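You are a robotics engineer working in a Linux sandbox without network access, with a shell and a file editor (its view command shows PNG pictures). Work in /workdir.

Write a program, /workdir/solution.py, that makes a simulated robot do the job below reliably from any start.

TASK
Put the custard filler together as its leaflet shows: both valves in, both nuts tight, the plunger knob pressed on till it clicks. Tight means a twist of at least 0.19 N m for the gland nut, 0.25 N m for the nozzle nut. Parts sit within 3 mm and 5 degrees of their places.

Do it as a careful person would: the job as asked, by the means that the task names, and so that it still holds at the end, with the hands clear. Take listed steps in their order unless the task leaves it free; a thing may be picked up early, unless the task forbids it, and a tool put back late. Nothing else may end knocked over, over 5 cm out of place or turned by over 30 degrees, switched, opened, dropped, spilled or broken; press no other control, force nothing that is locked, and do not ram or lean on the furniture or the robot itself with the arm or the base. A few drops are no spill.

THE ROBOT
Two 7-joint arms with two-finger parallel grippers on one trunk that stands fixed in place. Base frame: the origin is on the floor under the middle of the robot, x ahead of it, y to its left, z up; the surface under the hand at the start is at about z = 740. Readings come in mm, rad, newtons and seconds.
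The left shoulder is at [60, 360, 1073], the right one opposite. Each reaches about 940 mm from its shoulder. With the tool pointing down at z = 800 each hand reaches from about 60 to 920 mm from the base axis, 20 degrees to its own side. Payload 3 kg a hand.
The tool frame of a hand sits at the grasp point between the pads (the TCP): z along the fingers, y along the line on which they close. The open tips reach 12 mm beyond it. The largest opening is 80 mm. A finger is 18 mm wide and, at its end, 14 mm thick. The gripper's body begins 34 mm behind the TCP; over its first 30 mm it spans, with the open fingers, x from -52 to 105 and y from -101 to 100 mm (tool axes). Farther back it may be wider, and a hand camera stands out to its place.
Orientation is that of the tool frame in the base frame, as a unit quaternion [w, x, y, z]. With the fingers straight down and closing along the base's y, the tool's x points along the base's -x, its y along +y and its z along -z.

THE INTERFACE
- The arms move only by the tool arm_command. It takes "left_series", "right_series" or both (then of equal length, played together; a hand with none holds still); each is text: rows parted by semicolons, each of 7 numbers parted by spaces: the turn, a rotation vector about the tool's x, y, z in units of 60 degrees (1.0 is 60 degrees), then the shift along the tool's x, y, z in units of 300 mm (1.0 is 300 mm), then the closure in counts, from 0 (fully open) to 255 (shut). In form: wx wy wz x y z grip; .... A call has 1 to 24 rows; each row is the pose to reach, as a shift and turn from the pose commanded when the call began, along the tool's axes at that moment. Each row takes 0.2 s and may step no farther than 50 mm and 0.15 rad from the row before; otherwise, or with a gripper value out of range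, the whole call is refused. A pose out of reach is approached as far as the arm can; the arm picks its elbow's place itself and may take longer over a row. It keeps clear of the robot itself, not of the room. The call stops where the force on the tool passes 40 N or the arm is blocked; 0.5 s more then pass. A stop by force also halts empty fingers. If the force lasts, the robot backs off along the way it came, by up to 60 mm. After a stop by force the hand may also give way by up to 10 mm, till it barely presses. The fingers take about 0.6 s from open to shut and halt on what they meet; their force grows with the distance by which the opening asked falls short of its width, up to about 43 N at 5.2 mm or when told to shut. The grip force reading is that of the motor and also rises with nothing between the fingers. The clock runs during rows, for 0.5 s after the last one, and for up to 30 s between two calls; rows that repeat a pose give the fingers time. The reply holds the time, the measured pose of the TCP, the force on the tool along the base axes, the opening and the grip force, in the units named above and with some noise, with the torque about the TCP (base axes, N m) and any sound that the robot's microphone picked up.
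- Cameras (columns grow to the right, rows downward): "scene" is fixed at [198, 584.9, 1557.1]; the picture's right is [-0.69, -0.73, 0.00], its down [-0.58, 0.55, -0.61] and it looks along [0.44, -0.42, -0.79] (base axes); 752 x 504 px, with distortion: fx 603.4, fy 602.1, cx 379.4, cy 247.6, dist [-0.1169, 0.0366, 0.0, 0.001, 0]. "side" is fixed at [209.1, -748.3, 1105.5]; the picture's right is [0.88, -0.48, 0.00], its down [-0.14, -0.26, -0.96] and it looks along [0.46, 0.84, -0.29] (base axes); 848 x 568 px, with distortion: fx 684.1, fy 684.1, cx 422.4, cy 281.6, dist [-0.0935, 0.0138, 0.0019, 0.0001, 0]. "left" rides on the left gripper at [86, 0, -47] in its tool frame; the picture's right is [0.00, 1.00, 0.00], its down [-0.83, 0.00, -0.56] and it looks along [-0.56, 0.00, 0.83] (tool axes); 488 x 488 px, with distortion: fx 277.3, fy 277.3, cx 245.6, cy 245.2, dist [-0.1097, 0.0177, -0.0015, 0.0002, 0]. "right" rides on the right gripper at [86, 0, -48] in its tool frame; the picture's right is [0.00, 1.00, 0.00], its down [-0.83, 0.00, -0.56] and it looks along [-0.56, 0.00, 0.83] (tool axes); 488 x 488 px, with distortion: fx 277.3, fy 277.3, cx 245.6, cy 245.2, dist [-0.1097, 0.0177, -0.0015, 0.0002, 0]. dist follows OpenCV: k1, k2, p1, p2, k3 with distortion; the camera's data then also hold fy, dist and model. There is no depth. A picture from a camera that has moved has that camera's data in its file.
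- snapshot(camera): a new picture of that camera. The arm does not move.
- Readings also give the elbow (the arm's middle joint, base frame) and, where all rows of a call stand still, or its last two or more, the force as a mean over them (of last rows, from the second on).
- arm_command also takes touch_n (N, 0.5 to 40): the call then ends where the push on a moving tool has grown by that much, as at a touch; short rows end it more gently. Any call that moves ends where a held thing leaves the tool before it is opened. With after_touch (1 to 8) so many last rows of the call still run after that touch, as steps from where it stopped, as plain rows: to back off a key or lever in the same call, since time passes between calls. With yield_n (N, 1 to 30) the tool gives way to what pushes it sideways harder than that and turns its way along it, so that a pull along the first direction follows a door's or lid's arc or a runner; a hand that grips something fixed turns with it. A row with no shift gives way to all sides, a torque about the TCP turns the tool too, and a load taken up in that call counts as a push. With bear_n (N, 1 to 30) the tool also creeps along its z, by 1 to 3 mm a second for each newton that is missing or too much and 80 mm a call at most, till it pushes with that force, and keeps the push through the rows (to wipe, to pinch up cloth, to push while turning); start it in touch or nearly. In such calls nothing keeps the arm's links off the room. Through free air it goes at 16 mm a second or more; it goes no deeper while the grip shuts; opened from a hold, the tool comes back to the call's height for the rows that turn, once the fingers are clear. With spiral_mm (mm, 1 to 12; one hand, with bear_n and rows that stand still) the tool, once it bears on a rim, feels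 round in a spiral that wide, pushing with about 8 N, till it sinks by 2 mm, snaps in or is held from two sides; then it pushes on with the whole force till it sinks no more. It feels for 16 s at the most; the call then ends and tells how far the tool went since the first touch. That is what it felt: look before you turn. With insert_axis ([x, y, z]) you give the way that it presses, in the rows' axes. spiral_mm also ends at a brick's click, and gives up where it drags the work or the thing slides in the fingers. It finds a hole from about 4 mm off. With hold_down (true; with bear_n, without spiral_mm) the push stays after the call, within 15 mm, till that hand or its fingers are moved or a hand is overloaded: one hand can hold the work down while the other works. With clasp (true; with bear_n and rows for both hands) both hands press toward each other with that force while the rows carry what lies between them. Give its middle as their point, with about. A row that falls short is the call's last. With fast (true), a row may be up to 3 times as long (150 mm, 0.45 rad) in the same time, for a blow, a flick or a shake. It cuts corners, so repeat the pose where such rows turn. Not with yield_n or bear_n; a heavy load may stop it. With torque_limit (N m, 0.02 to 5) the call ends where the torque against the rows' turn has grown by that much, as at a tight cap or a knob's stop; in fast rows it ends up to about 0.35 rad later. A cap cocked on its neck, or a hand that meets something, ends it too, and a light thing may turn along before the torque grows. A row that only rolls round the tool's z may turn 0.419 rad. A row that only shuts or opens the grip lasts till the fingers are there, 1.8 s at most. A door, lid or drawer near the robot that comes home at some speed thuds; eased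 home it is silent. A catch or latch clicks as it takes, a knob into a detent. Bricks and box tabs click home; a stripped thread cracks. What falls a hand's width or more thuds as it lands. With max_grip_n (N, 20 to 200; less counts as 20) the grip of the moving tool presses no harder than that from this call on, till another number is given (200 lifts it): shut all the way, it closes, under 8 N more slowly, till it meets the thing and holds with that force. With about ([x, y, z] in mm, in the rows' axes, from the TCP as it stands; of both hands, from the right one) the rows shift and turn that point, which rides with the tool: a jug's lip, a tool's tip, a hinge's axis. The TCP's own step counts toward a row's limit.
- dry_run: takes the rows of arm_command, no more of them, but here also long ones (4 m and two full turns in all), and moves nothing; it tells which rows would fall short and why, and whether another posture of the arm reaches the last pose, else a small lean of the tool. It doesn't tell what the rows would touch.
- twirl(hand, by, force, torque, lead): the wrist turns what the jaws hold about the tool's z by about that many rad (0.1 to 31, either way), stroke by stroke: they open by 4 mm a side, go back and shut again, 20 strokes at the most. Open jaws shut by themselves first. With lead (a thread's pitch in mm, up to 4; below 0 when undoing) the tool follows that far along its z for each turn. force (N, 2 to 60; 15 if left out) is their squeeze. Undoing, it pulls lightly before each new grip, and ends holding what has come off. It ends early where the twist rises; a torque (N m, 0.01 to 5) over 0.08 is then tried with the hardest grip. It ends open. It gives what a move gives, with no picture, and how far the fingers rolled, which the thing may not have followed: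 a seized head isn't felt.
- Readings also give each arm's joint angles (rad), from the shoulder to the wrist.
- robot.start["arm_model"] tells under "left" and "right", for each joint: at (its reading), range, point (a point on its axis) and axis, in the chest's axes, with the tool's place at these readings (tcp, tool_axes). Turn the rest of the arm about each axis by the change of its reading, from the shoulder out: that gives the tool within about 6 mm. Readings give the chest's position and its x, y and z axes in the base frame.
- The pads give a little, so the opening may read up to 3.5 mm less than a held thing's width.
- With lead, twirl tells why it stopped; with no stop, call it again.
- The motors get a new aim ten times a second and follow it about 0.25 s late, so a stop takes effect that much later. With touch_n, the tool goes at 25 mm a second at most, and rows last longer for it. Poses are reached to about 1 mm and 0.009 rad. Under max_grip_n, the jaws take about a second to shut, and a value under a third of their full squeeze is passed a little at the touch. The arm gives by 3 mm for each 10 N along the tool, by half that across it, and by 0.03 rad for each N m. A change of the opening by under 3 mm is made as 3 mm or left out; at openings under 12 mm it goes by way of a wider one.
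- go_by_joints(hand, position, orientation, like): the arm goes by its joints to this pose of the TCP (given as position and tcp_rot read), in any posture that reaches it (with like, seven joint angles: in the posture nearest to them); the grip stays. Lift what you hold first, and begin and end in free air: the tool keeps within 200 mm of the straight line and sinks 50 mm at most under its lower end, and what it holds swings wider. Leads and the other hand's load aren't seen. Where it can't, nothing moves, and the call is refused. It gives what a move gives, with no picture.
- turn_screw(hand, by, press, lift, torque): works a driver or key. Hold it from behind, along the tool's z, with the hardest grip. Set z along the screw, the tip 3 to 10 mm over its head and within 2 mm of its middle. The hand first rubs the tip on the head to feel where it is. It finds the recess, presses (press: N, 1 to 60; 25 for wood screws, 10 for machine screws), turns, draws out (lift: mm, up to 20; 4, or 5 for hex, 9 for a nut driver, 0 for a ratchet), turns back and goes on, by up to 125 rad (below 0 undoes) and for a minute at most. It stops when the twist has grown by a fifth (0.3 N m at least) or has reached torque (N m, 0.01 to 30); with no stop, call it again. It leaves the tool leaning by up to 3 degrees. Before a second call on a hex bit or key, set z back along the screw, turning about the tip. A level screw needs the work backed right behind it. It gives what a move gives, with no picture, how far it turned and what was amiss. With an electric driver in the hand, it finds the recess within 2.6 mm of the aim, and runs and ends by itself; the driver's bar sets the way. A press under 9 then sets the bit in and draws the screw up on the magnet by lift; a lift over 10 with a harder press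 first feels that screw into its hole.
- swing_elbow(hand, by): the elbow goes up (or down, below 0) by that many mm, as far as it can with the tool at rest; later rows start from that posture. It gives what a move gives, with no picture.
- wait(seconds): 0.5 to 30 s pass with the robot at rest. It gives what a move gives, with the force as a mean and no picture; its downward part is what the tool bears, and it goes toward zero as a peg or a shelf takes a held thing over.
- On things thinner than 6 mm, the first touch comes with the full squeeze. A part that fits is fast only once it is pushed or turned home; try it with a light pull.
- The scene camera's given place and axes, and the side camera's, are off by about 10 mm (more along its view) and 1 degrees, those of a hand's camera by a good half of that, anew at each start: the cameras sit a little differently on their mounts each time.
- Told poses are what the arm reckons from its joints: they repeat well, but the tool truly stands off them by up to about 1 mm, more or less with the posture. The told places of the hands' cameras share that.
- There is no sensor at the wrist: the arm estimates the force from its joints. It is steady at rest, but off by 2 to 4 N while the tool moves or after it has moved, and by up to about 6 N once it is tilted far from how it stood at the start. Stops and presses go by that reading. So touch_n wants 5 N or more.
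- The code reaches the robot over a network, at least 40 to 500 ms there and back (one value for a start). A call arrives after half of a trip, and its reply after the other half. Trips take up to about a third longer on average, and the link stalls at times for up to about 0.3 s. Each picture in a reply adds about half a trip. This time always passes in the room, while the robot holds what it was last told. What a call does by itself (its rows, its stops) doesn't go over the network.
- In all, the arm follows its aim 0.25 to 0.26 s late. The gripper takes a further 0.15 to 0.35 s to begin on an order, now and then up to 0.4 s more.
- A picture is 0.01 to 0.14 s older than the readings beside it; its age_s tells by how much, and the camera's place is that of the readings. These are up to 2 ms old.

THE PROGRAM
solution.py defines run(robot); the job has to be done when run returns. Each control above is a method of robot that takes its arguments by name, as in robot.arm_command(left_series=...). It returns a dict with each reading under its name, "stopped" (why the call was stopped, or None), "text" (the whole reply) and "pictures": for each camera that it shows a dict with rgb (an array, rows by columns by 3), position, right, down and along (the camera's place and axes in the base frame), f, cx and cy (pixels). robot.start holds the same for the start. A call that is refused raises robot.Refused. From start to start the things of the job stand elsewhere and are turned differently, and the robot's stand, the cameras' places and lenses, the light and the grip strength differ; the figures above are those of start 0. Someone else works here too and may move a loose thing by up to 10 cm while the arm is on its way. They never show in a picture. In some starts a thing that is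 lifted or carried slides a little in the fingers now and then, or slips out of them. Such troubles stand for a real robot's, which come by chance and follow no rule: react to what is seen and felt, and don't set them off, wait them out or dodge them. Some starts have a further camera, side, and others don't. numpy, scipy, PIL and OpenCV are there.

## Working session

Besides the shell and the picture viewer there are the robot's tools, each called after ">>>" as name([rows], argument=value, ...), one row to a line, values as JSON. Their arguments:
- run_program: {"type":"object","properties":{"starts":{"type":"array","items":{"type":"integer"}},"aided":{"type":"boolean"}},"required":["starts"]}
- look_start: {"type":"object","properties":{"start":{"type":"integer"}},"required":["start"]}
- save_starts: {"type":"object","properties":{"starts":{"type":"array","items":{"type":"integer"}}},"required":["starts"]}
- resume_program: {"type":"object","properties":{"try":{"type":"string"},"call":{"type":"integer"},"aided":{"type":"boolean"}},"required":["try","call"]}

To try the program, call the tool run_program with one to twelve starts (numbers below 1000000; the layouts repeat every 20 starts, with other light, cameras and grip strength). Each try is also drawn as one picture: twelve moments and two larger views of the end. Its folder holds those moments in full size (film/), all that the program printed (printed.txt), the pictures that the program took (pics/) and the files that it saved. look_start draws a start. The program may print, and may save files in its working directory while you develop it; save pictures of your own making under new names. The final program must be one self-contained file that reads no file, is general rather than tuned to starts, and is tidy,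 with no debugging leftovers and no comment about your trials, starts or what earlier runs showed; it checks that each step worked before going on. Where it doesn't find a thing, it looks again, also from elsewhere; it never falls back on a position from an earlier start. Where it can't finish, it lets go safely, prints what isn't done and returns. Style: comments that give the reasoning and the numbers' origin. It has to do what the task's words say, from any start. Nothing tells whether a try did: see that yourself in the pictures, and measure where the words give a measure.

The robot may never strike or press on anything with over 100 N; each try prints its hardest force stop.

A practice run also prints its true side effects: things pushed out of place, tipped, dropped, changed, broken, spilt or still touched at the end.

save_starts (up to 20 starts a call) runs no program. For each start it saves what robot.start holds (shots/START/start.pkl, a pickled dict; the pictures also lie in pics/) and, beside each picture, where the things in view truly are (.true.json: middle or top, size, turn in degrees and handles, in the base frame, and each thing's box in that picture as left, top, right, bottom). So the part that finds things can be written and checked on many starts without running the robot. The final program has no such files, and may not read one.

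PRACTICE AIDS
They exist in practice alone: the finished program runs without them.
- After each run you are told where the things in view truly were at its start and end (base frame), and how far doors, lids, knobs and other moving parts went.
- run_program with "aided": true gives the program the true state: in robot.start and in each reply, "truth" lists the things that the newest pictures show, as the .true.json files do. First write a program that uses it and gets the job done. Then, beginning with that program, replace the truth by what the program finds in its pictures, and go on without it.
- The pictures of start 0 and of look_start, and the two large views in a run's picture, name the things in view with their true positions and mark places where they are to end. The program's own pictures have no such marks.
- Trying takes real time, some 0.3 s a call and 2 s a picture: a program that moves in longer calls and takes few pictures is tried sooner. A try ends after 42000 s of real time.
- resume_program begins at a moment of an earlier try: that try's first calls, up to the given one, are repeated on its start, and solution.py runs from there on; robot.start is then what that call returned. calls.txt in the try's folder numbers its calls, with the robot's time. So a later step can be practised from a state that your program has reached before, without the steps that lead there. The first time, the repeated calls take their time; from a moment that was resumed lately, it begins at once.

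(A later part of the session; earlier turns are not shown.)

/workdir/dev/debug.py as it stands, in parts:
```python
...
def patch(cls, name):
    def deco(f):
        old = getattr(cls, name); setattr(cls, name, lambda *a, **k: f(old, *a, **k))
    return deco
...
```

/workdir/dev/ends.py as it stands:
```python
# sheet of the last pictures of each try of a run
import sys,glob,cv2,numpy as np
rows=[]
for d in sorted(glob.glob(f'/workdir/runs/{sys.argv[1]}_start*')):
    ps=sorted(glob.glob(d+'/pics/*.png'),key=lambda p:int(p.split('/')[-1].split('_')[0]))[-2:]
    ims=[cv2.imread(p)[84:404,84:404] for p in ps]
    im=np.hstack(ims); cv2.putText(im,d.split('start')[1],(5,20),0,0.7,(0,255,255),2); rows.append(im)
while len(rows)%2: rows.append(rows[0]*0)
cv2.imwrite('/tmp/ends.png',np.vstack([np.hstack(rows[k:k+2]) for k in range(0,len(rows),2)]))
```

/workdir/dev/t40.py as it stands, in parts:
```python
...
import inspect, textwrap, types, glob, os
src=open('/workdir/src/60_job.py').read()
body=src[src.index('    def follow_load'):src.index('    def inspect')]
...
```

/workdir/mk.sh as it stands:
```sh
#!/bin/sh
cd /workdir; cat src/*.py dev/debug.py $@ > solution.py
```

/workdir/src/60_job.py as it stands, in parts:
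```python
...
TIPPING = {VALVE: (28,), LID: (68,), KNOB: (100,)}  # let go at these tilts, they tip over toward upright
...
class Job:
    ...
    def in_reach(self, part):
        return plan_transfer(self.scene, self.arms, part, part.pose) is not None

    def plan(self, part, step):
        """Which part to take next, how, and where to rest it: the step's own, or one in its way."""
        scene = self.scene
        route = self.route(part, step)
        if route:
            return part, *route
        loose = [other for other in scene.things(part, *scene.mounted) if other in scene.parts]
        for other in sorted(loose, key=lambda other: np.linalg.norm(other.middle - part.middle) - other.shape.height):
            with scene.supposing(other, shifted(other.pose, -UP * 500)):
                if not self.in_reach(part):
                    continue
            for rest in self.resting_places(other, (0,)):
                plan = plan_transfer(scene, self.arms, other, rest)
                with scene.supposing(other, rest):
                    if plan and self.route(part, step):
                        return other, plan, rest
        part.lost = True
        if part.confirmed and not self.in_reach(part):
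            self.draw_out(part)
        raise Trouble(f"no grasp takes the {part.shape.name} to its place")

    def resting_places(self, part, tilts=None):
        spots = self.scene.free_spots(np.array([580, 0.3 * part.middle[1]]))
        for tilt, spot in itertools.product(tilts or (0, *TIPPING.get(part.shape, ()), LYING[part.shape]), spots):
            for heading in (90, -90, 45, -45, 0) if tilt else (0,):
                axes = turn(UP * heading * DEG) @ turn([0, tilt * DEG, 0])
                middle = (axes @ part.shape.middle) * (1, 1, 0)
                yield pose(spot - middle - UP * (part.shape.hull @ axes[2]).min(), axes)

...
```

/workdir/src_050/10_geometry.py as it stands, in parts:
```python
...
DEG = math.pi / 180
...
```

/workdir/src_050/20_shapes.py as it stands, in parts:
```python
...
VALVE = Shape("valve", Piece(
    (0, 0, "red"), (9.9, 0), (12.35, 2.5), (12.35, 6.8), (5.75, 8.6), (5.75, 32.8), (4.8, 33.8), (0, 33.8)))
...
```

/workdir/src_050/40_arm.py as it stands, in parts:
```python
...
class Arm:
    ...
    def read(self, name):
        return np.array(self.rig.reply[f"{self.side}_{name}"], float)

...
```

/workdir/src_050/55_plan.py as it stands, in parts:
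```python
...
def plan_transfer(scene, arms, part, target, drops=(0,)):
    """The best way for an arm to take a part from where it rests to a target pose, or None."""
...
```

```bash
cd /workdir && cat > dev/x4.py <<'EOF'

# ---- experiment: a lying valve has to go by way of the tipping rest
@patch(Job, 'route')
def _(old, j, part, step):
    if part.shape is VALVE and part.tilt > 1:
        for rest in j.resting_places(part, TIPPING[VALVE]):
            plan = plan_transfer(j.scene, j.arms, part, rest)
            if plan: return plan, rest
    return old(j, part, step)
EOF
./mk.sh dev/x3.py dev/x4.py; export OPENBLAS_NUM_THREADS=1; (python dev/t46.py $(seq 0 20 380) > st/b1.txt & python dev/t46.py $(seq 1 20 381) > st/b2.txt; wait); cat st/b1.txt st/b2.txt | sed 's/axis.*base/base/'
```

```text
0 s117 valve 104 at [560. -15.] base [ -5. -98.] : v105 66 (35s)
20 s117 valve 104 at [582. -31.] base [ 10. -76.] : FAIL Trouble reach False(28s)
40 s111 valve 104 at [564.   2.] base [-136.  -59.] : 58 (1s)
60 s103 valve 104 at [ 526. -223.] base [199. 149.] : v90 58 (33s)
80 s118 valve 104 at [704.  78.] base [-142.  -95.] : A0 58 (10s)
100 s115 valve 104 at [764. 172.] base [ 53. 173.] : v105 58 (19s)
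120 s106 valve 104 at [ 549. -123.] base [-149. -213.] : 58 (2s)
140 s112 valve 104 at [953. 125.] base [-159.  145.] : FAIL Trouble reach False(2s)
160 s101 valve 104 at [735. 175.] base [-67. 133.] : v-90 0 (19s)
180 s104 valve 104 at [ 428. -164.] base [ 192. -161.] : 58 (1s)
200 s100 valve 104 at [596. -64.] base [-4. 89.] : v-105 66 (30s)
220 s115 valve 104 at [765. 190.] base [ 49. 190.] : 58 (2s)
240 s117 valve 104 at [522. -27.] base [   8. -136.] : 66 (2s)
260 s118 valve 104 at [775.  91.] base [-168.  -27.] : A0 58 (7s)
280 s107 valve 104 at [ 593. -465.] base [-363.  -70.] : 66 (1s)
300 s100 valve 104 at [ 599. -125.] base [-21. 147.] : FAIL Trouble reach False(16s)
320 s105 valve 104 at [ 559. -202.] base [-151. -102.] : v-105 58 (30s)
340 s101 valve 104 at [771. 432.] base [-104.  390.] : v-105 50 (29s)
360 s117 valve 104 at [511. -96.] base [  77. -145.] : 58 (1s)
380 s111 valve 104 at [556.  11.] base [-147.  -66.] : v-105 50 (53s)
1 s109 valve 104 at [ 658. -195.] base [ -20. -299.] : v58 20 (13s)
21 s106 valve 104 at [601. 176.] base [-63.  78.] : v-105 66 (40s)
41 s113 valve 104 at [586. -99.] base [ 161. -116.] : v-90 0 (22s)
61 s108 valve 104 at [460.  12.] base [207.  90.] : 66 (1s)
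81 s101 valve 104 at [ 672. -380.] base [  30. -417.] : A0 v-90 30 (26s)
101 s106 valve 104 at [644. 234.] base [-12. 131.] : v90 66 (22s)
121 s105 valve 104 at [446. 221.] base [157. 209.] : 50 (2s)
141 s107 valve 104 at [806. 328.] base [458. -81.] : v-105 58 (14s)
161 s119 valve 104 at [ 586. -319.] base [299.  11.] : v-74 0 (16s)
181 s113 valve 104 at [ 621. -189.] base [248. -74.] : v105 66 (27s)
201 s105 valve 104 at [442. 263.] base [192. 234.] : v-90 0 (24s)
221 s107 valve 104 at [804. 350.] base [479. -74.] : 58 (2s)
241 s108 valve 104 at [ 465. -105.] base [141. 186.] : 66 (2s)
261 s109 valve 104 at [ 713. -171.] base [  26. -261.] : v-74 20 (12s)
281 s110 valve 104 at [564. 273.] base [-147.  244.] : v58 20 (12s)
301 s104 valve 104 at [ 520. -204.] base [225. -66.] : v-90 0 (35s)
321 s107 valve 104 at [769. 295.] base [416. -54.] : v105 58 (12s)
341 s118 valve 104 at [ 738. -306.] base [229.  14.] : 58 (1s)
361 s114 valve 104 at [888. 255.] base [ 159. -158.] : 66 (1s)
381 s115 valve 104 at [ 669. -296.] base [ 109. -301.] : v-90 58 (30s)
```

>>> run_program(starts=[1629,1657], aided=true)

```text
start 1629: the program ran to its end; ended at 492 s after 274 calls; force stops 0; side effects: none; picture: runs/053_start1629/film.png
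truly, at the start (base frame, mm): filler pump base middle [763.0, 87.0, 796.0], turned -16.0 degrees; poppet valve middle [820.0, 243.0, 757.0], turned -41.0 degrees; poppet valve middle [659.0, -191.0, 767.0], turned 90.0 degrees; pump plunger middle [755.0, 179.0, 761.0], turned 5.0 degrees; dose collar middle [606.0, -214.0, 757.0], turned 9.0 degrees; filling nozzle middle [769.0, -173.0, 789.0], turned -95.0 degrees; custard hopper middle [736.0, 455.0, 816.0], turned -69.0 degrees; hopper lid middle [590.0, 474.0, 764.0], turned -132.0 degrees; gland nut middle [558.0, 98.0, 748.0], turned -155.0 degrees; plunger knob middle [742.0, -239.0, 766.0], turned -20.0 degrees; nozzle nut middle [662.0, -292.0, 758.0], turned -171.0 degrees; hopper board middle [691.0, 379.0, 755.0], turned -78.0 degrees; nozzle board middle [692.0, -237.0, 747.0], turned -95.0 degrees
truly, at the end (base frame, mm): filler pump base middle [763.0, 87.0, 796.0], turned -16.0 degrees; poppet valve middle [820.0, 243.0, 757.0], turned -41.0 degrees; poppet valve middle [842.0, 64.0, 805.0], turned -166.0 degrees; pump plunger middle [756.0, 180.0, 761.0], turned 0.0 degrees; dose collar middle [606.0, -214.0, 757.0], turned 9.0 degrees; filling nozzle middle [769.0, -173.0, 789.0], turned -95.0 degrees; custard hopper middle [736.0, 455.0, 816.0], turned -69.0 degrees; hopper lid middle [590.0, 474.0, 764.0], turned -132.0 degrees; gland nut middle [558.0, 98.0, 748.0], turned -155.0 degrees; plunger knob middle [742.0, -239.0, 766.0], turned -20.0 degrees; nozzle nut middle [662.0, -292.0, 758.0], turned -171.0 degrees; hopper board middle [691.0, 379.0, 755.0], turned -78.0 degrees
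The custard filler is put together.

start 1657: the program ran to its end; ended at 1003 s after 472 calls; force stops 0; side effects: none; picture: runs/053_start1657/film.png
truly, at the start (base frame, mm): filler pump base middle [658.0, -22.0, 796.0], turned -91.0 degrees; poppet valve middle [550.0, -29.0, 757.0], turned 64.0 degrees; poppet valve middle [624.0, -267.0, 767.0], turned 37.0 degrees; pump plunger middle [557.0, 187.0, 800.0], turned -131.0 degrees; dose collar middle [752.0, -207.0, 757.0], turned -27.0 degrees; filling nozzle middle [590.0, -329.0, 789.0], turned 63.0 degrees; custard hopper middle [661.0, 323.0, 816.0], turned -88.0 degrees; hopper lid middle [474.0, 211.0, 764.0], turned 156.0 degrees; gland nut middle [491.0, 339.0, 758.0], turned -167.0 degrees; plunger knob middle [707.0, -329.0, 766.0], turned 60.0 degrees; nozzle nut middle [645.0, -415.0, 758.0], turned -90.0 degrees; nozzle board middle [655.0, -330.0, 747.0], turned -90.0 degrees; hopper board middle [597.0, 291.0, 755.0], turned -88.0 degrees; filler leaflet middle [960.0, 169.0, 873.0], turned -104.0 degrees
truly, at the end (base frame, mm): filler pump base middle [658.0, -22.0, 796.0], turned -91.0 degrees; poppet valve middle [660.0, 60.0, 805.0], turned 21.0 degrees; poppet valve middle [624.0, -267.0, 767.0], turned 37.0 degrees; pump plunger middle [557.0, 187.0, 800.0], turned -131.0 degrees; dose collar middle [752.0, -207.0, 757.0], turned -27.0 degrees; filling nozzle middle [590.0, -329.0, 789.0], turned 63.0 degrees; custard hopper middle [661.0, 323.0, 816.0], turned -88.0 degrees; hopper lid middle [474.0, 211.0, 764.0], turned 156.0 degrees; gland nut middle [491.0, 339.0, 758.0], turned -167.0 degrees; plunger knob middle [707.0, -329.0, 766.0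], turned 60.0 degrees; nozzle nut middle [645.0, -415.0, 758.0], turned -90.0 degrees; nozzle board middle [655.0, -330.0, 747.0], turned -90.0 degrees; hopper board middle [597.0, 291.0, 755.0], turned -88.0 degrees; checked napkin middle [775.0, -644.0, 758.0], its own corners [[812.0, -611.0, 741.0], [871.0, -702.0, 741.0], [787.0, -741.0, 741.0], [645.0, -535.0, 741.0]], 28% lying open
The custard filler is put together.
```

```bash
cd /workdir; for s in 1629 1657; do echo "#### $s"; grep -E "PICK|found|DRAW|MESS|>>>|SET_DOWN|call [0-9]+ (left|right) row" runs/053_start$s/log.txt | cut -c1-150; done
```

```text
#### 1629
 188.9 PICK valve call 118 right lean 10 cost 2.4 at [ 658.7 -191.8  767.1] tilt 0 tool [22.4 10.  -0. ] grip [-0.3  0.  27.3]
 237.6 SET_DOWN  call 130
 281.9   found [ 658.6 -182.   759.7] tilt 104 err [-0.4 -0.  -0.3] tilt 104.0/104
 281.9 =========== MESS DONE
 281.9 PICK valve call 156 right lean -90 cost 7.7 at [ 658.6 -182.   759.7] tilt 104 tool [-49.2  14.   -0. ] grip [10.   0.  28.7]
 304.8 SET_DOWN  call 166
 356.9   found [580.9 -21.8 757.3] tilt 0 err [-1.1  0.2  0.3] tilt 0.0/0
 356.9 PICK valve call 195 left lean 20 cost 5.7 at [580.9 -21.8 757.3] tilt 0 tool [-35.5  20.    0. ] grip [ 2.3  0.  37.5]
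 491.8 >>> The custard filler is put together.
#### 1657
 111.2 PICK valve call 88 right lean -58 cost 9.7 at [550.2 -27.8 756.2] tilt 0 tool [117.7 -58.   -0. ] grip [10.7  0.  29.8]
 180.8 SET_DOWN  call 109
 227.4   found [570.1 -39.7 749.5] tilt 104 err [ 0.1  1.3 -0.5] tilt 104.0/104
 227.4 MESS valve [ 20.2 -87.8   9.7] reach False
 227.4 =========== MESS DONE
 227.4 >>> Trying again: no grasp takes the valve to its place.
 277.3   found [570.1 -39.7 748.7] tilt 104 err [ 0.1  1.3 -1.3] tilt 104.0/104
 277.3 DRAW valve call 153 [570.1 -39.7 748.7]
 340.6 >>> Trying again: no grasp takes the valve to its place.
 360.6   found [564.3 -41.  748.9] tilt 104 err [ 0.3  1.  -1.1] tilt 104.0/104
 360.6 >>> Trying again: no grasp takes the valve to its place.
 412.7   found [564.1 -40.7 748.9] tilt 104 err [ 0.1  1.3 -1.1] tilt 104.0/104
 412.7 DRAW valve call 198 [564.1 -40.7 748.9]
 470.2 >>> Trying again: no grasp takes the valve to its place.
 490.3   found [556.9 -42.6 748.6] tilt 104 err [-0.1  1.4 -1.4] tilt 104.0/104
 490.3 >>> Trying again: no grasp takes the valve to its place.
 535.4   found [556.8 -42.9 749.4] tilt 104 err [-0.2  1.1 -0.6] tilt 104.0/104
 535.4 DRAW valve call 238 [556.8 -42.9 749.4]
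 588.4 >>> Trying again: no grasp takes the valve to its place.
 608.7   found [550.1 -48.  748.6] tilt 104 err [ 0.1  1.  -1.4] tilt 104.0/104
 608.7 PICK valve call 262 left lean 120 cost 6.0 at [550.1 -48.  748.6] tilt 104 tool [-58.2  16.   -0. ] grip [-8.7  0.   3.9]
 672.7 SET_DOWN  call 279
 714.6   found [520.4  76.2 748.6] tilt 104 err [ 0.4  0.2 -1.4] tilt 104.0/104
 714.6 PICK valve call 307 right lean 58 cost 8.6 at [520.4  76.2 748.6] tilt 104 tool [-90.3 -46.   -0. ] grip [-10.7   0.   22.9]
 755.9 SET_DOWN  call 326
 805.7   found [518.9 -18.4 755.9] tilt 0 err [-0.1  1.6 -1.1] tilt 0.0/0
 805.7 PICK valve call 355 left lean 0 cost 3.9 at [518.9 -18.4 755.9] tilt 0 tool [-40.   0.   0.] grip [ 0.   0.  37.6]
 943.7 >>> Trying again: the valve does not sit in its place.
1002.7 >>> The custard filler is put together.
```

```bash
cd /workdir && python - <<'EOF'
p='src/60_job.py'; s=open(p).read()
old='''        if part.confirmed and not self.in_reach(part):
'''
new='''        # Drawing might topple a standing part, so a second look has to bear that one out first.
        if (part.confirmed or part.tilt > 45 * DEG) and not self.in_reach(part):
'''
assert old in s
open(p,'w').write(s.replace(old,new))
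EOF
export OPENBLAS_NUM_THREADS=1; cat dev/t43.py | head -30; (timeout 560 python dev/t11.py $(seq 100 109) > st/c1.txt & timeout 560 python dev/t11.py $(seq 110 119) > st/c2.txt; wait); cut -c1-230 st/c1.txt st/c2.txt; python fin.py; diff -r src src_050
```

```text
# pad contact of the planned grasps, and how near to the table's edge the loads are carried
exec(open('/workdir/dev/t11.py').read().split("if __name__")[0])
def hold_of(shape,g):
    zone=next(z for z in GRIPS[shape] if z[2]==g.width and z[0]-8<carry(g.pose,PAD_MIDDLE)[2]<z[1]+8)
    contact=within(g.pose,UP*np.arange(zone[0],zone[1],0.5)[:,None])-PAD_MIDDLE
    return 0.5*ramp((PAD_HALF-np.abs(contact[:,::2])).min(1),0,4).sum()
def go(s):
    job=job_of(s); sc=job.scene; out=[]; t0=time.process_time()
    inside=(cv2.distanceTransform(sc.top,cv2.DIST_L2,5)-cv2.distanceTransform(1-sc.top,cv2.DIST_L2,5))*CELL
    edge=lambda p:inside[tuple(((p[...,:2]-PLAN[0,0,:2])/CELL).round().astype(int).clip(0,np.array(inside.shape)-1).T)]
    for step in STEPS:
        side=job.seat(step,0)[1,3]-sc.base.pose[1,3]
        part=max((p for p in sc.parts if p.shape is step.shape and p not in sc.mounted),key=lambda p:side*p.middle[1])
        for _ in range(4):
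            try: taken,plan,rest=job.plan(part,step)
            except Trouble: out.append(step.shape.name+':FAIL'); break
            arm=plan.arm; arm.load=taken; arm.held=inverse(plan.grasp.pose); arm.load_width=plan.grasp.width-1
            aim=job.aim(arm,job.seat(step,step.rest),step.drops) if rest is None else job.aim(arm,rest); arm.load=None
            goal=shifted(aim[0]@plan.grasp.pose,UP*70); start=shifted(plan.frame,UP*(goal[2,3]-plan.frame[2,3]))
            job.rig.reply.update({arm.side+'_position':start[:3,3],arm.side+'_joint angles':arm.kinematics.solve(start[None])[0][0]})
            path=arm.course(arm.drawn_in(start,np.inf),arm.drawn_in(goal,np.inf)); e=edge((path@arm.held@np.r_[taken.shape.middle,1])); e0=edge(taken.middle)
            h=hold_of(taken.shape,plan.grasp)
            if h<6 or e.min()<min(e0,80)-15 or e0<45 or rest is not None or taken.shape is PLUNGER and taken.tilt>1:
                out.append('%s^%.0f%s(lean %.0f z%.0f hold %.1f edge %.0f/%.0f cost %.1f)'%(taken.shape.name,taken.tilt/DEG,'' if rest is None else '>rest',plan.grasp.lean/DEG,plan.grasp.pose[2,3],h,e0,e.min(),plan.cost))
            if rest is None: break
            taken.pose=rest
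        part.pose=job.seat(step,step.home); sc.mounted.append(part)
    print(s,' '.join(out),'t%.0f'%(time.process_time()-t0),flush=True)
for s in sys.argv[1:]: go(int(s))
100 val:r0 val^104:r58/c14/d9 noz:r0 nut:r-40/c6(r-36,104) plu:l0 gla:l0(l0,136) col:r0 kno:r0 hop:l0 lid:l0 t24
101 val:l0/c4 val:r30/c6/d3 noz:r30 nut:r-30/c7(r-26,8) plu^95[via l-105 [568, 54] z-0]:l-74/c7 gla:l0(l0,136) col:r10/c5 kno:r10 hop:l0 lid:l0 t31
102 val:l0/c4 val^105[via l-105 [668, 40] z-0]:l58/c14/d9 noz:r0 nut:r-40/c5(r-44,80) plu:r0 gla:l0(l0,136) col^91:r74/c8 kno:r0 hop:l0 lid:l0 t51
103 val:r10/c5 val:r0 noz:r0 nut:r-40/c6(l-36,104) plu:r0 gla:l0(r0,136) col:r0/c4 kno:r0 hop:l20 lid:r10 t22
104 val:l0 val:r0 noz:r0 nut:r-40/c5(r-36,80) plu:r0 gla:l0(l0,136) col:r0 kno:r0 hop:l0 lid:l0 t28
105 val:r0/c4 val:r0 noz:r0 nut:r-40/c6(l-36,104) plu:r0 gla:l0(l0,136) col:l0/c4 kno:r0 hop:l0 lid:r0 t30
106 val:l0 val:l0/c4 noz:l0 nut:l-40/c6(l-30,44) plu:l0 gla^19:r0(l0,136) col:r0/c4 kno:r10 hop:l0 lid:l0 t32
107 val:r0 val:l0 noz:r0 nut:r-40/c5(r-36,80) plu:l0 gla:l20/c4(l0,136) col^32:r20/c5 kno:r0 hop:l0 lid:r0 t24
108 val:r0 val:r0 noz:r0 nut:r-40/c6(r-36,104) plu:l0 gla:r0(l0,136) col:r0 kno:r0 hop:l20 lid:r0 t23
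109 val:l0/c4 val:l20/c6/d3 noz:r40 nut:r-40/c10/d3(l-26,8) plu^81[via l-105 [584, -46] z-0]:l-74/c7 gla:l0(l0,136) col:l10/c5 kno:r20 hop:l0 lid:l0 t40
110 val:r0 val:l20/c5/d3 noz:r40 nut:r-40/c12(l-44,10) plu:l10 gla^15:l30(l0,136) col:r20/c5 kno:r20 hop:l0 lid:l0 t28
111 val^105[via l-90 [576, 180] z1]:l0/c4 val:r0 noz:r0 nut:r-40/c6(r-36,104) plu:l0 gla^15:r0(r0,136) col:r0/c4 kno:r0 hop:l0 lid:r0 t41
112 val:l20/c6/d3 val:r0/c4 noz:r0 nut:r-40/c6(r-36,44) plu^96:l-74/c10 gla:l20(r20,104) col:r10/c5 kno:r20 hop:l10 lid^22:l20 t28
113 val:l0/c4 val:r0 noz:r0 nut:r-40/c5(l-44,60) plu:l0 gla:l0(l0,136) col:r10/c5 kno:r10 hop:l0 lid:l0 t28
114 val:r0/c4 val^106[aside hopper][via l-135 [676, 352] z-0]:l58/c14/d9 noz:r30 nut:r-30/c7(l-44,60) plu:l0 gla:l10(l0,136) col:r20/c5 kno:r20 hop:r10 lid^27:l20 t52
115 val:l0 val:r0/c4 noz:r0 nut:r-40/c5(r-44,44) plu:r0 gla^18:l-20(l0,136) col^90:r74/c7 kno:r0 hop:l0 lid:l0 t35
116 val:r0/c5 val:l0 noz:r0 nut:r-40/c6(r-36,104) plu^95[via l90 [640, 194] z-0]:l74/c7 gla:l0(l0,136) col:r0/c4 kno:r0 hop:l20 lid:l20 t41
117 val:l0 val:r0 noz:r0 nut:r-40/c5(r-36,80) plu:l0 gla:l0(l0,136) col:r0 kno:r0 hop:l0 lid:r0 t26
118 val:r20/c5/d3 val:r0 noz:r0 nut:r-40/c5(r-36,60) plu:r0 gla^18:r0(r0,136) col:r0 kno:r0 hop:l20 lid^17:l20 t29
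119 val:r0/c4 val:r0 noz:r0 nut:r-40/c5(r-36,80) plu:l0 gla:r0(l0,136) col:r0/c4 kno:r0 hop:l0 lid:l0 t29
1935 lines; too long: []
diff -r src/50_scene.py src_050/50_scene.py
115,116c115,116
<     def room(self, *without):
<         """How far the bare, level wood reaches round each cell of the plan."""
---
>     def free_spots(self, near, count=5):
>         """Places on bare, level wood with the most room round them, close to a given one."""
119c119
<                             for t in self.things(*without)])
---
>                             for t in self.things()])
122,126c122
<         return cv2.distanceTransform(np.uint8(taken == 0), cv2.DIST_L2, 5) * CELL
< 
<     def free_spots(self, near, count=5):
<         """Places with the most room round them, close to a given one."""
<         room = self.room()
---
>         room = cv2.distanceTransform(np.uint8(taken == 0), cv2.DIST_L2, 5) * CELL
diff -r src/60_job.py src_050/60_job.py
28c28
< TIPPING = {VALVE: (28,), LID: (68,), KNOB: (100,)}  # let go at these tilts, they tip over toward upright
---
> TIPPING = {LID: (68,), KNOB: (100,)}  # let go at these tilts, they tip over toward upright
391,392c391,398
<     def fingertips(self, part, top):
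<         """The best arm and pose for setting the shut fingertips on a part's top."""
---
>     def press(self, part, step):
>         """Push a part home with the shut fingertips, and draw its top upright if it was seen askew.
> 
>         The knob is home once it has clicked.
>         """
>         def clicked():
>             return part.shape is KNOB and any("snap" in sound or "click" in sound for sound in self.rig.sounds)
> 
399c405
<             site = Site(self.scene, arm, part, pose(top - UP * part.shape.height))
---
>             site = Site(self.scene, arm, part, self.seat(step, step.home))
406,433d411
<         return arm, frame
< 
<     def draw_out(self, part):
<         """Draw a fallen part by its top toward open wood, from where the fingers have no room beside it."""
<         points = carry(part.pose, part.shape.hull)
<         arm, frame = self.fingertips(part, points[points[:, 2] > points[:, 2].max() - 0.5].mean(0))
<         ways = (PLAN - part.middle) * (1, 1, 0)
<         near = np.linalg.norm(ways, axis=2) < 45
<         way = unit(ways[near][self.scene.room(part)[near].argmax()])
<         self.travel(arm, shifted(frame, UP * 45), descend=False)
<         arm.set_opening(0)
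<         if not arm.creep(shifted(frame, UP * 6), 4.0):
<             # Pressed in by 1.5 mm, the arm pushes with about 5 N. A part that rolls by half of the
<             # 16 mm is still under the fingertips, and so is not flicked away by their edge.
<             arm.bear(frame[2, 3] - 3, 5)
<             arm.rise(-1.5)
<             arm.creep(shifted(arm.aim, 16 * way), 1.5)
<         arm.rise(60)
< 
<     def press(self, part, step):
<         """Push a part home with the shut fingertips, and draw its top upright if it was seen askew.
< 
<         The knob is home once it has clicked.
<         """
<         def clicked():
<             return part.shape is KNOB and any("snap" in sound or "click" in sound for sound in self.rig.sounds)
< 
<         arm, frame = self.fingertips(part, self.seat(step, step.home + part.shape.height)[:3, 3])
544,546d521
<         # Drawing might topple a standing part, so a second look has to bear that one out first.
<         if (part.confirmed or part.tilt > 45 * DEG) and not self.in_reach(part):
<             self.draw_out(part)
```

```bash
cd /workdir && rm -rf src_054 && cp -r src src_054 && cp solution.py /workdir/src_054.final && grep -c -i -E "truth|pickle|# dev|note\(" solution.py; md5sum solution.py
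```

```text
0
aa7ae6bfa20bd8c00c0d32f4b50e9656  solution.py
```

>>> run_program(starts=[1700,1721,1742,1770,1791,1814])

```text
start 1700: the program ran to its end; ended at 1436 s after 818 calls; force stops 0; side effects: none; picture: runs/054_start1700/film.png
truly, at the start (base frame, mm): filler pump base middle [613.0, 23.0, 796.0], turned 166.0 degrees; poppet valve middle [408.0, 196.0, 750.0], turned 77.0 degrees; poppet valve middle [621.0, -226.0, 767.0], turned -15.0 degrees; pump plunger middle [452.0, 413.0, 800.0], turned -7.0 degrees; dose collar middle [504.0, -94.0, 747.0], turned 71.0 degrees; filling nozzle middle [565.0, -236.0, 789.0], turned -12.0 degrees; custard hopper middle [594.0, 360.0, 816.0], turned 112.0 degrees; hopper lid middle [485.0, 302.0, 764.0], turned -79.0 degrees; gland nut middle [665.0, 473.0, 758.0], turned -165.0 degrees; plunger knob middle [684.0, -353.0, 766.0], turned 86.0 degrees; nozzle nut middle [595.0, -365.0, 758.0], turned -90.0 degrees; nozzle board middle [605.0, -280.0, 747.0], turned -90.0 degrees; hopper board middle [574.0, 340.0, 755.0], turned -80.0 degrees
truly, at the end (base frame, mm): filler pump base middle [612.0, 22.0, 796.0], turned 167.0 degrees; poppet valve middle [532.0, 41.0, 805.0], turned 40.0 degrees; poppet valve middle [692.0, 4.0, 805.0], turned -25.0 degrees; pump plunger middle [612.0, 23.0, 838.0], turned -48.0 degrees; dose collar middle [612.0, 22.0, 866.0], turned 82.0 degrees; filling nozzle middle [532.0, 41.0, 843.0], turned 12.0 degrees; custard hopper middle [692.0, 3.0, 856.0], turned 81.0 degrees; hopper lid middle [692.0, 3.0, 929.0], turned -94.0 degrees; gland nut middle [612.0, 22.0, 850.0], turned 140.0 degrees; plunger knob middle [612.0, 22.0, 890.0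], turned 127.0 degrees; nozzle nut middle [532.0, 41.0, 809.0], turned 16.0 degrees; hopper board middle [574.0, 340.0, 755.0], turned -80.0 degrees; checked napkin middle [725.0, -594.0, 758.0], its own corners [[762.0, -561.0, 741.0], [821.0, -652.0, 741.0], [737.0, -691.0, 741.0], [595.0, -485.0, 741.0]], 28% lying open; nozzle board middle [605.0, -280.0, 747.0], turned -90.0 degrees
Trying again: the right arm does not reach.
The custard filler is put together.

start 1721: the program ran to its end; ended at 2970 s after 1692 calls; force stops 1, the hardest at 40 N; side effects: none; picture: runs/054_start1721/film.png
truly, at the start (base frame, mm): filler pump base middle [762.0, 29.0, 796.0], turned -16.0 degrees; poppet valve middle [737.0, 431.0, 767.0], turned -152.0 degrees; poppet valve middle [760.0, -311.0, 767.0], turned 80.0 degrees; pump plunger middle [871.0, 232.0, 750.0], turned 84.0 degrees; dose collar middle [617.0, -252.0, 757.0], turned -121.0 degrees; filling nozzle middle [706.0, -267.0, 789.0], turned -167.0 degrees; custard hopper middle [739.0, 342.0, 816.0], turned -91.0 degrees; hopper lid middle [558.0, 388.0, 764.0], turned -8.0 degrees; gland nut middle [500.0, 309.0, 748.0], turned -54.0 degrees; plunger knob middle [748.0, -395.0, 766.0], turned -178.0 degrees; nozzle nut middle [657.0, -411.0, 758.0], turned -38.0 degrees; hopper board middle [673.0, 314.0, 755.0], turned -91.0 degrees; nozzle board middle [693.0, -334.0, 747.0], turned -93.0 degrees
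truly, at the end (base frame, mm): filler pump base middle [762.0, 28.0, 796.0], turned -17.0 degrees; poppet valve middle [684.0, 52.0, 805.0], turned -95.0 degrees; poppet valve middle [841.0, 5.0, 805.0], turned 117.0 degrees; pump plunger middle [762.0, 28.0, 838.0], turned 33.0 degrees; dose collar middle [762.0, 28.0, 866.0], turned -91.0 degrees; filling nozzle middle [841.0, 5.0, 843.0], turned -121.0 degrees; custard hopper middle [684.0, 52.0, 856.0], turned -129.0 degrees; hopper lid middle [684.0, 52.0, 929.0], turned -47.0 degrees; gland nut middle [762.0, 28.0, 850.0], turned -71.0 degrees; plunger knob middle [762.0, 28.0, 890.0], turned -148.0 degrees; nozzle nut middle [841.0, 5.0, 809.0], turned -173.0 degrees; hopper board middle [673.0, 314.0, 755.0], turned -91.0 degrees; nozzle board middle [693.0, -334.0, 747.0], turned -93.0 degrees
The custard filler is put together.

start 1742: the program ran to its end; ended at 1874 s after 976 calls; force stops 1, the hardest at 43 N; side effects: none; picture: runs/054_start1742/film.png
truly, at the start (base frame, mm): filler pump base middle [500.0, -28.0, 796.0], turned 160.0 degrees; poppet valve middle [587.0, 89.0, 750.0], turned 166.0 degrees; poppet valve middle [495.0, -260.0, 767.0], turned -90.0 degrees; pump plunger middle [446.0, 222.0, 800.0], turned 157.0 degrees; dose collar middle [397.0, -382.0, 753.0], turned 89.0 degrees; filling nozzle middle [554.0, -265.0, 789.0], turned -52.0 degrees; custard hopper middle [613.0, 361.0, 816.0], turned 128.0 degrees; hopper lid middle [459.0, 443.0, 764.0], turned -174.0 degrees; gland nut middle [666.0, 179.0, 748.0], turned 118.0 degrees; plunger knob middle [630.0, -360.0, 766.0], turned -90.0 degrees; nozzle nut middle [499.0, -393.0, 758.0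], turned 23.0 degrees; nozzle board middle [555.0, -330.0, 747.0], turned -90.0 degrees; hopper board middle [532.0, 308.0, 755.0], turned -108.0 degrees; checked napkin middle [675.0, -644.0, 758.0], its own corners [[712.0, -611.0, 741.0], [771.0, -702.0, 741.0], [687.0, -741.0, 741.0], [545.0, -535.0, 741.0]], 28% lying open; filler leaflet middle [870.0, 173.0, 873.0], turned -84.0 degrees
truly, at the end (base frame, mm): filler pump base middle [499.0, -28.0, 796.0], turned 160.0 degrees; poppet valve middle [422.0, 0.0, 805.0], turned 148.0 degrees; poppet valve middle [576.0, -56.0, 805.0], turned -71.0 degrees; pump plunger middle [498.0, -27.0, 838.0], turned 142.0 degrees; dose collar middle [499.0, -27.0, 866.0], turned 119.0 degrees; filling nozzle middle [422.0, 0.0, 843.0], turned -32.0 degrees; custard hopper middle [576.0, -56.0, 856.0], turned 95.0 degrees; hopper lid middle [576.0, -56.0, 929.0], turned 125.0 degrees; gland nut middle [499.0, -28.0, 850.0], turned 91.0 degrees; plunger knob middle [498.0, -27.0, 890.0], turned -50.0 degrees; nozzle nut middle [422.0, 0.0, 809.0], turned 99.0 degrees; checked napkin middle [675.0, -644.0, 758.0], its own corners [[712.0, -611.0, 741.0], [771.0, -702.0, 741.0], [687.0, -741.0, 741.0], [545.0, -535.0, 741.0]], 28% lying open; nozzle board middle [555.0, -330.0, 747.0], turned -90.0 degrees; hopper board middle [532.0, 308.0, 755.0], turned -108.0 degrees
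Trying again: the nozzle slipped out of the fingers.
Trying again: the nozzle does not go in.
Trying again: the lid slipped out of the fingers.
The custard filler is put together.

start 1770: the program ran to its end; ended at 2632 s after 1578 calls; force stops 0; side effects: none; picture: runs/054_start1770/film.png
truly, at the start (base frame, mm): filler pump base middle [756.0, 61.0, 796.0], turned 11.0 degrees; poppet valve middle [545.0, 279.0, 757.0], turned 81.0 degrees; poppet valve middle [692.0, -182.0, 767.0], turned -95.0 degrees; pump plunger middle [818.0, 187.0, 790.0], turned 84.0 degrees; dose collar middle [832.0, -95.0, 757.0], turned 22.0 degrees; filling nozzle middle [775.0, -160.0, 789.0], turned -90.0 degrees; custard hopper middle [722.0, 467.0, 816.0], turned 155.0 degrees; hopper lid middle [663.0, 252.0, 764.0], turned 167.0 degrees; gland nut middle [865.0, 313.0, 754.0], turned -110.0 degrees; plunger knob middle [691.0, -255.0, 766.0], turned -89.0 degrees; nozzle nut middle [695.0, -315.0, 758.0], turned -90.0 degrees; hopper board middle [705.0, 390.0, 755.0], turned -90.0 degrees; nozzle board middle [705.0, -230.0, 747.0], turned -90.0 degrees
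truly, at the end (base frame, mm): filler pump base middle [755.0, 62.0, 796.0], turned 12.0 degrees; poppet valve middle [836.0, 78.0, 805.0], turned 140.0 degrees; poppet valve middle [675.0, 45.0, 805.0], turned -89.0 degrees; pump plunger middle [755.0, 62.0, 838.0], turned 93.0 degrees; dose collar middle [755.0, 62.0, 866.0], turned 32.0 degrees; filling nozzle middle [835.0, 78.0, 843.0], turned -28.0 degrees; custard hopper middle [674.0, 45.0, 856.0], turned 122.0 degrees; hopper lid middle [675.0, 45.0, 929.0], turned 148.0 degrees; gland nut middle [755.0, 62.0, 850.0], turned -128.0 degrees; plunger knob middle [755.0, 62.0, 890.0], turned -76.0 degrees; nozzle nut middle [835.0, 78.0, 809.0], turned -129.0 degrees; hopper board middle [705.0, 390.0, 755.0], turned -90.0 degrees
Trying again: the nozzle nut slipped out of the fingers.
Trying again: the nozzle nut slipped out of the fingers.
The custard filler is put together.

start 1791: the program ran to its end; ended at 1572 s after 852 calls; force stops 0; side effects: none; picture: runs/054_start1791/film.png
truly, at the start (base frame, mm): filler pump base middle [640.0, -125.0, 796.0], turned -83.0 degrees; poppet valve middle [536.0, 43.0, 750.0], turned 154.0 degrees; poppet valve middle [626.0, -388.0, 767.0], turned 1.0 degrees; pump plunger middle [730.0, 312.0, 800.0], turned 68.0 degrees; dose collar middle [481.0, -435.0, 747.0], turned 25.0 degrees; filling nozzle middle [725.0, -360.0, 789.0], turned -90.0 degrees; custard hopper middle [682.0, 189.0, 816.0], turned -117.0 degrees; hopper lid middle [636.0, 100.0, 764.0], turned -39.0 degrees; gland nut middle [478.0, 167.0, 754.0], turned 138.0 degrees; plunger knob middle [729.0, -433.0, 766.0], turned 29.0 degrees; nozzle nut middle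 [643.0, -478.0, 758.0], turned 141.0 degrees; nozzle board middle [655.0, -430.0, 747.0], turned -90.0 degrees
truly, at the end (base frame, mm): filler pump base middle [640.0, -125.0, 796.0], turned -82.0 degrees; poppet valve middle [630.0, -44.0, 805.0], turned 39.0 degrees; poppet valve middle [651.0, -207.0, 805.0], turned 28.0 degrees; pump plunger middle [641.0, -125.0, 838.0], turned 5.0 degrees; dose collar middle [641.0, -125.0, 866.0], turned 46.0 degrees; filling nozzle middle [652.0, -206.0, 843.0], turned -90.0 degrees; custard hopper middle [629.0, -44.0, 856.0], turned -143.0 degrees; hopper lid middle [630.0, -44.0, 929.0], turned -53.0 degrees; gland nut middle [640.0, -125.0, 850.0], turned 165.0 degrees; plunger knob middle [641.0, -125.0, 890.0], turned 86.0 degrees; nozzle nut middle [651.0, -206.0, 809.0], turned 109.0 degrees; nozzle board middle [655.0, -430.0, 747.0], turned -90.0 degrees
The custard filler is put together.

start 1814: the program ran to its end; ended at 2176 s after 1049 calls; force stops 0; side effects: none; picture: runs/054_start1814/film.png
truly, at the start (base frame, mm): filler pump base middle [749.0, 79.0, 796.0], turned 96.0 degrees; poppet valve middle [913.0, 538.0, 750.0], turned 68.0 degrees; poppet valve middle [717.0, -204.0, 767.0], turned 78.0 degrees; pump plunger middle [587.0, 206.0, 790.0], turned -129.0 degrees; dose collar middle [647.0, -27.0, 747.0], turned -143.0 degrees; filling nozzle middle [825.0, -160.0, 789.0], turned -90.0 degrees; custard hopper middle [737.0, 457.0, 816.0], turned -32.0 degrees; hopper lid middle [781.0, 588.0, 763.0], turned -23.0 degrees; gland nut middle [830.0, 410.0, 758.0], turned -131.0 degrees; plunger knob middle [830.0, -260.0, 766.0], turned -90.0 degrees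; nozzle nut middle [745.0, -315.0, 758.0], turned -90.0 degrees; nozzle board middle [755.0, -230.0, 747.0], turned -90.0 degrees
truly, at the end (base frame, mm): filler pump base middle [748.0, 81.0, 796.0], turned 97.0 degrees; poppet valve middle [738.0, 162.0, 805.0], turned 75.0 degrees; poppet valve middle [758.0, -1.0, 805.0], turned 89.0 degrees; pump plunger middle [748.0, 81.0, 838.0], turned -134.0 degrees; dose collar middle [748.0, 81.0, 866.0], turned -160.0 degrees; filling nozzle middle [737.0, 162.0, 843.0], turned -89.0 degrees; custard hopper middle [758.0, -1.0, 856.0], turned -60.0 degrees; hopper lid middle [758.0, -1.0, 929.0], turned -138.0 degrees; gland nut middle [748.0, 81.0, 850.0], turned 173.0 degrees; plunger knob middle [748.0, 81.0, 890.0], turned -69.0 degrees; nozzle nut middle [738.0, 162.0, 809.0], turned 9.0 degrees; hopper board middle [735.0, 438.0, 755.0], turned -86.0 degrees
Trying again: the valve does not sit in its place.
Trying again: the nozzle does not go in.
Trying again: the lid is not held as planned.
The custard filler is put together.
```

```bash
cd /workdir && md5sum solution.py runs/054_start1700/solution.py && ls runs | tail -8 && python dev/ends.py 054
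```

```text
aa7ae6bfa20bd8c00c0d32f4b50e9656  solution.py
aa7ae6bfa20bd8c00c0d32f4b50e9656  runs/054_start1700/solution.py
053_start1629
053_start1657
054_start1700
054_start1721
054_start1742
054_start1770
054_start1791
054_start1814
```

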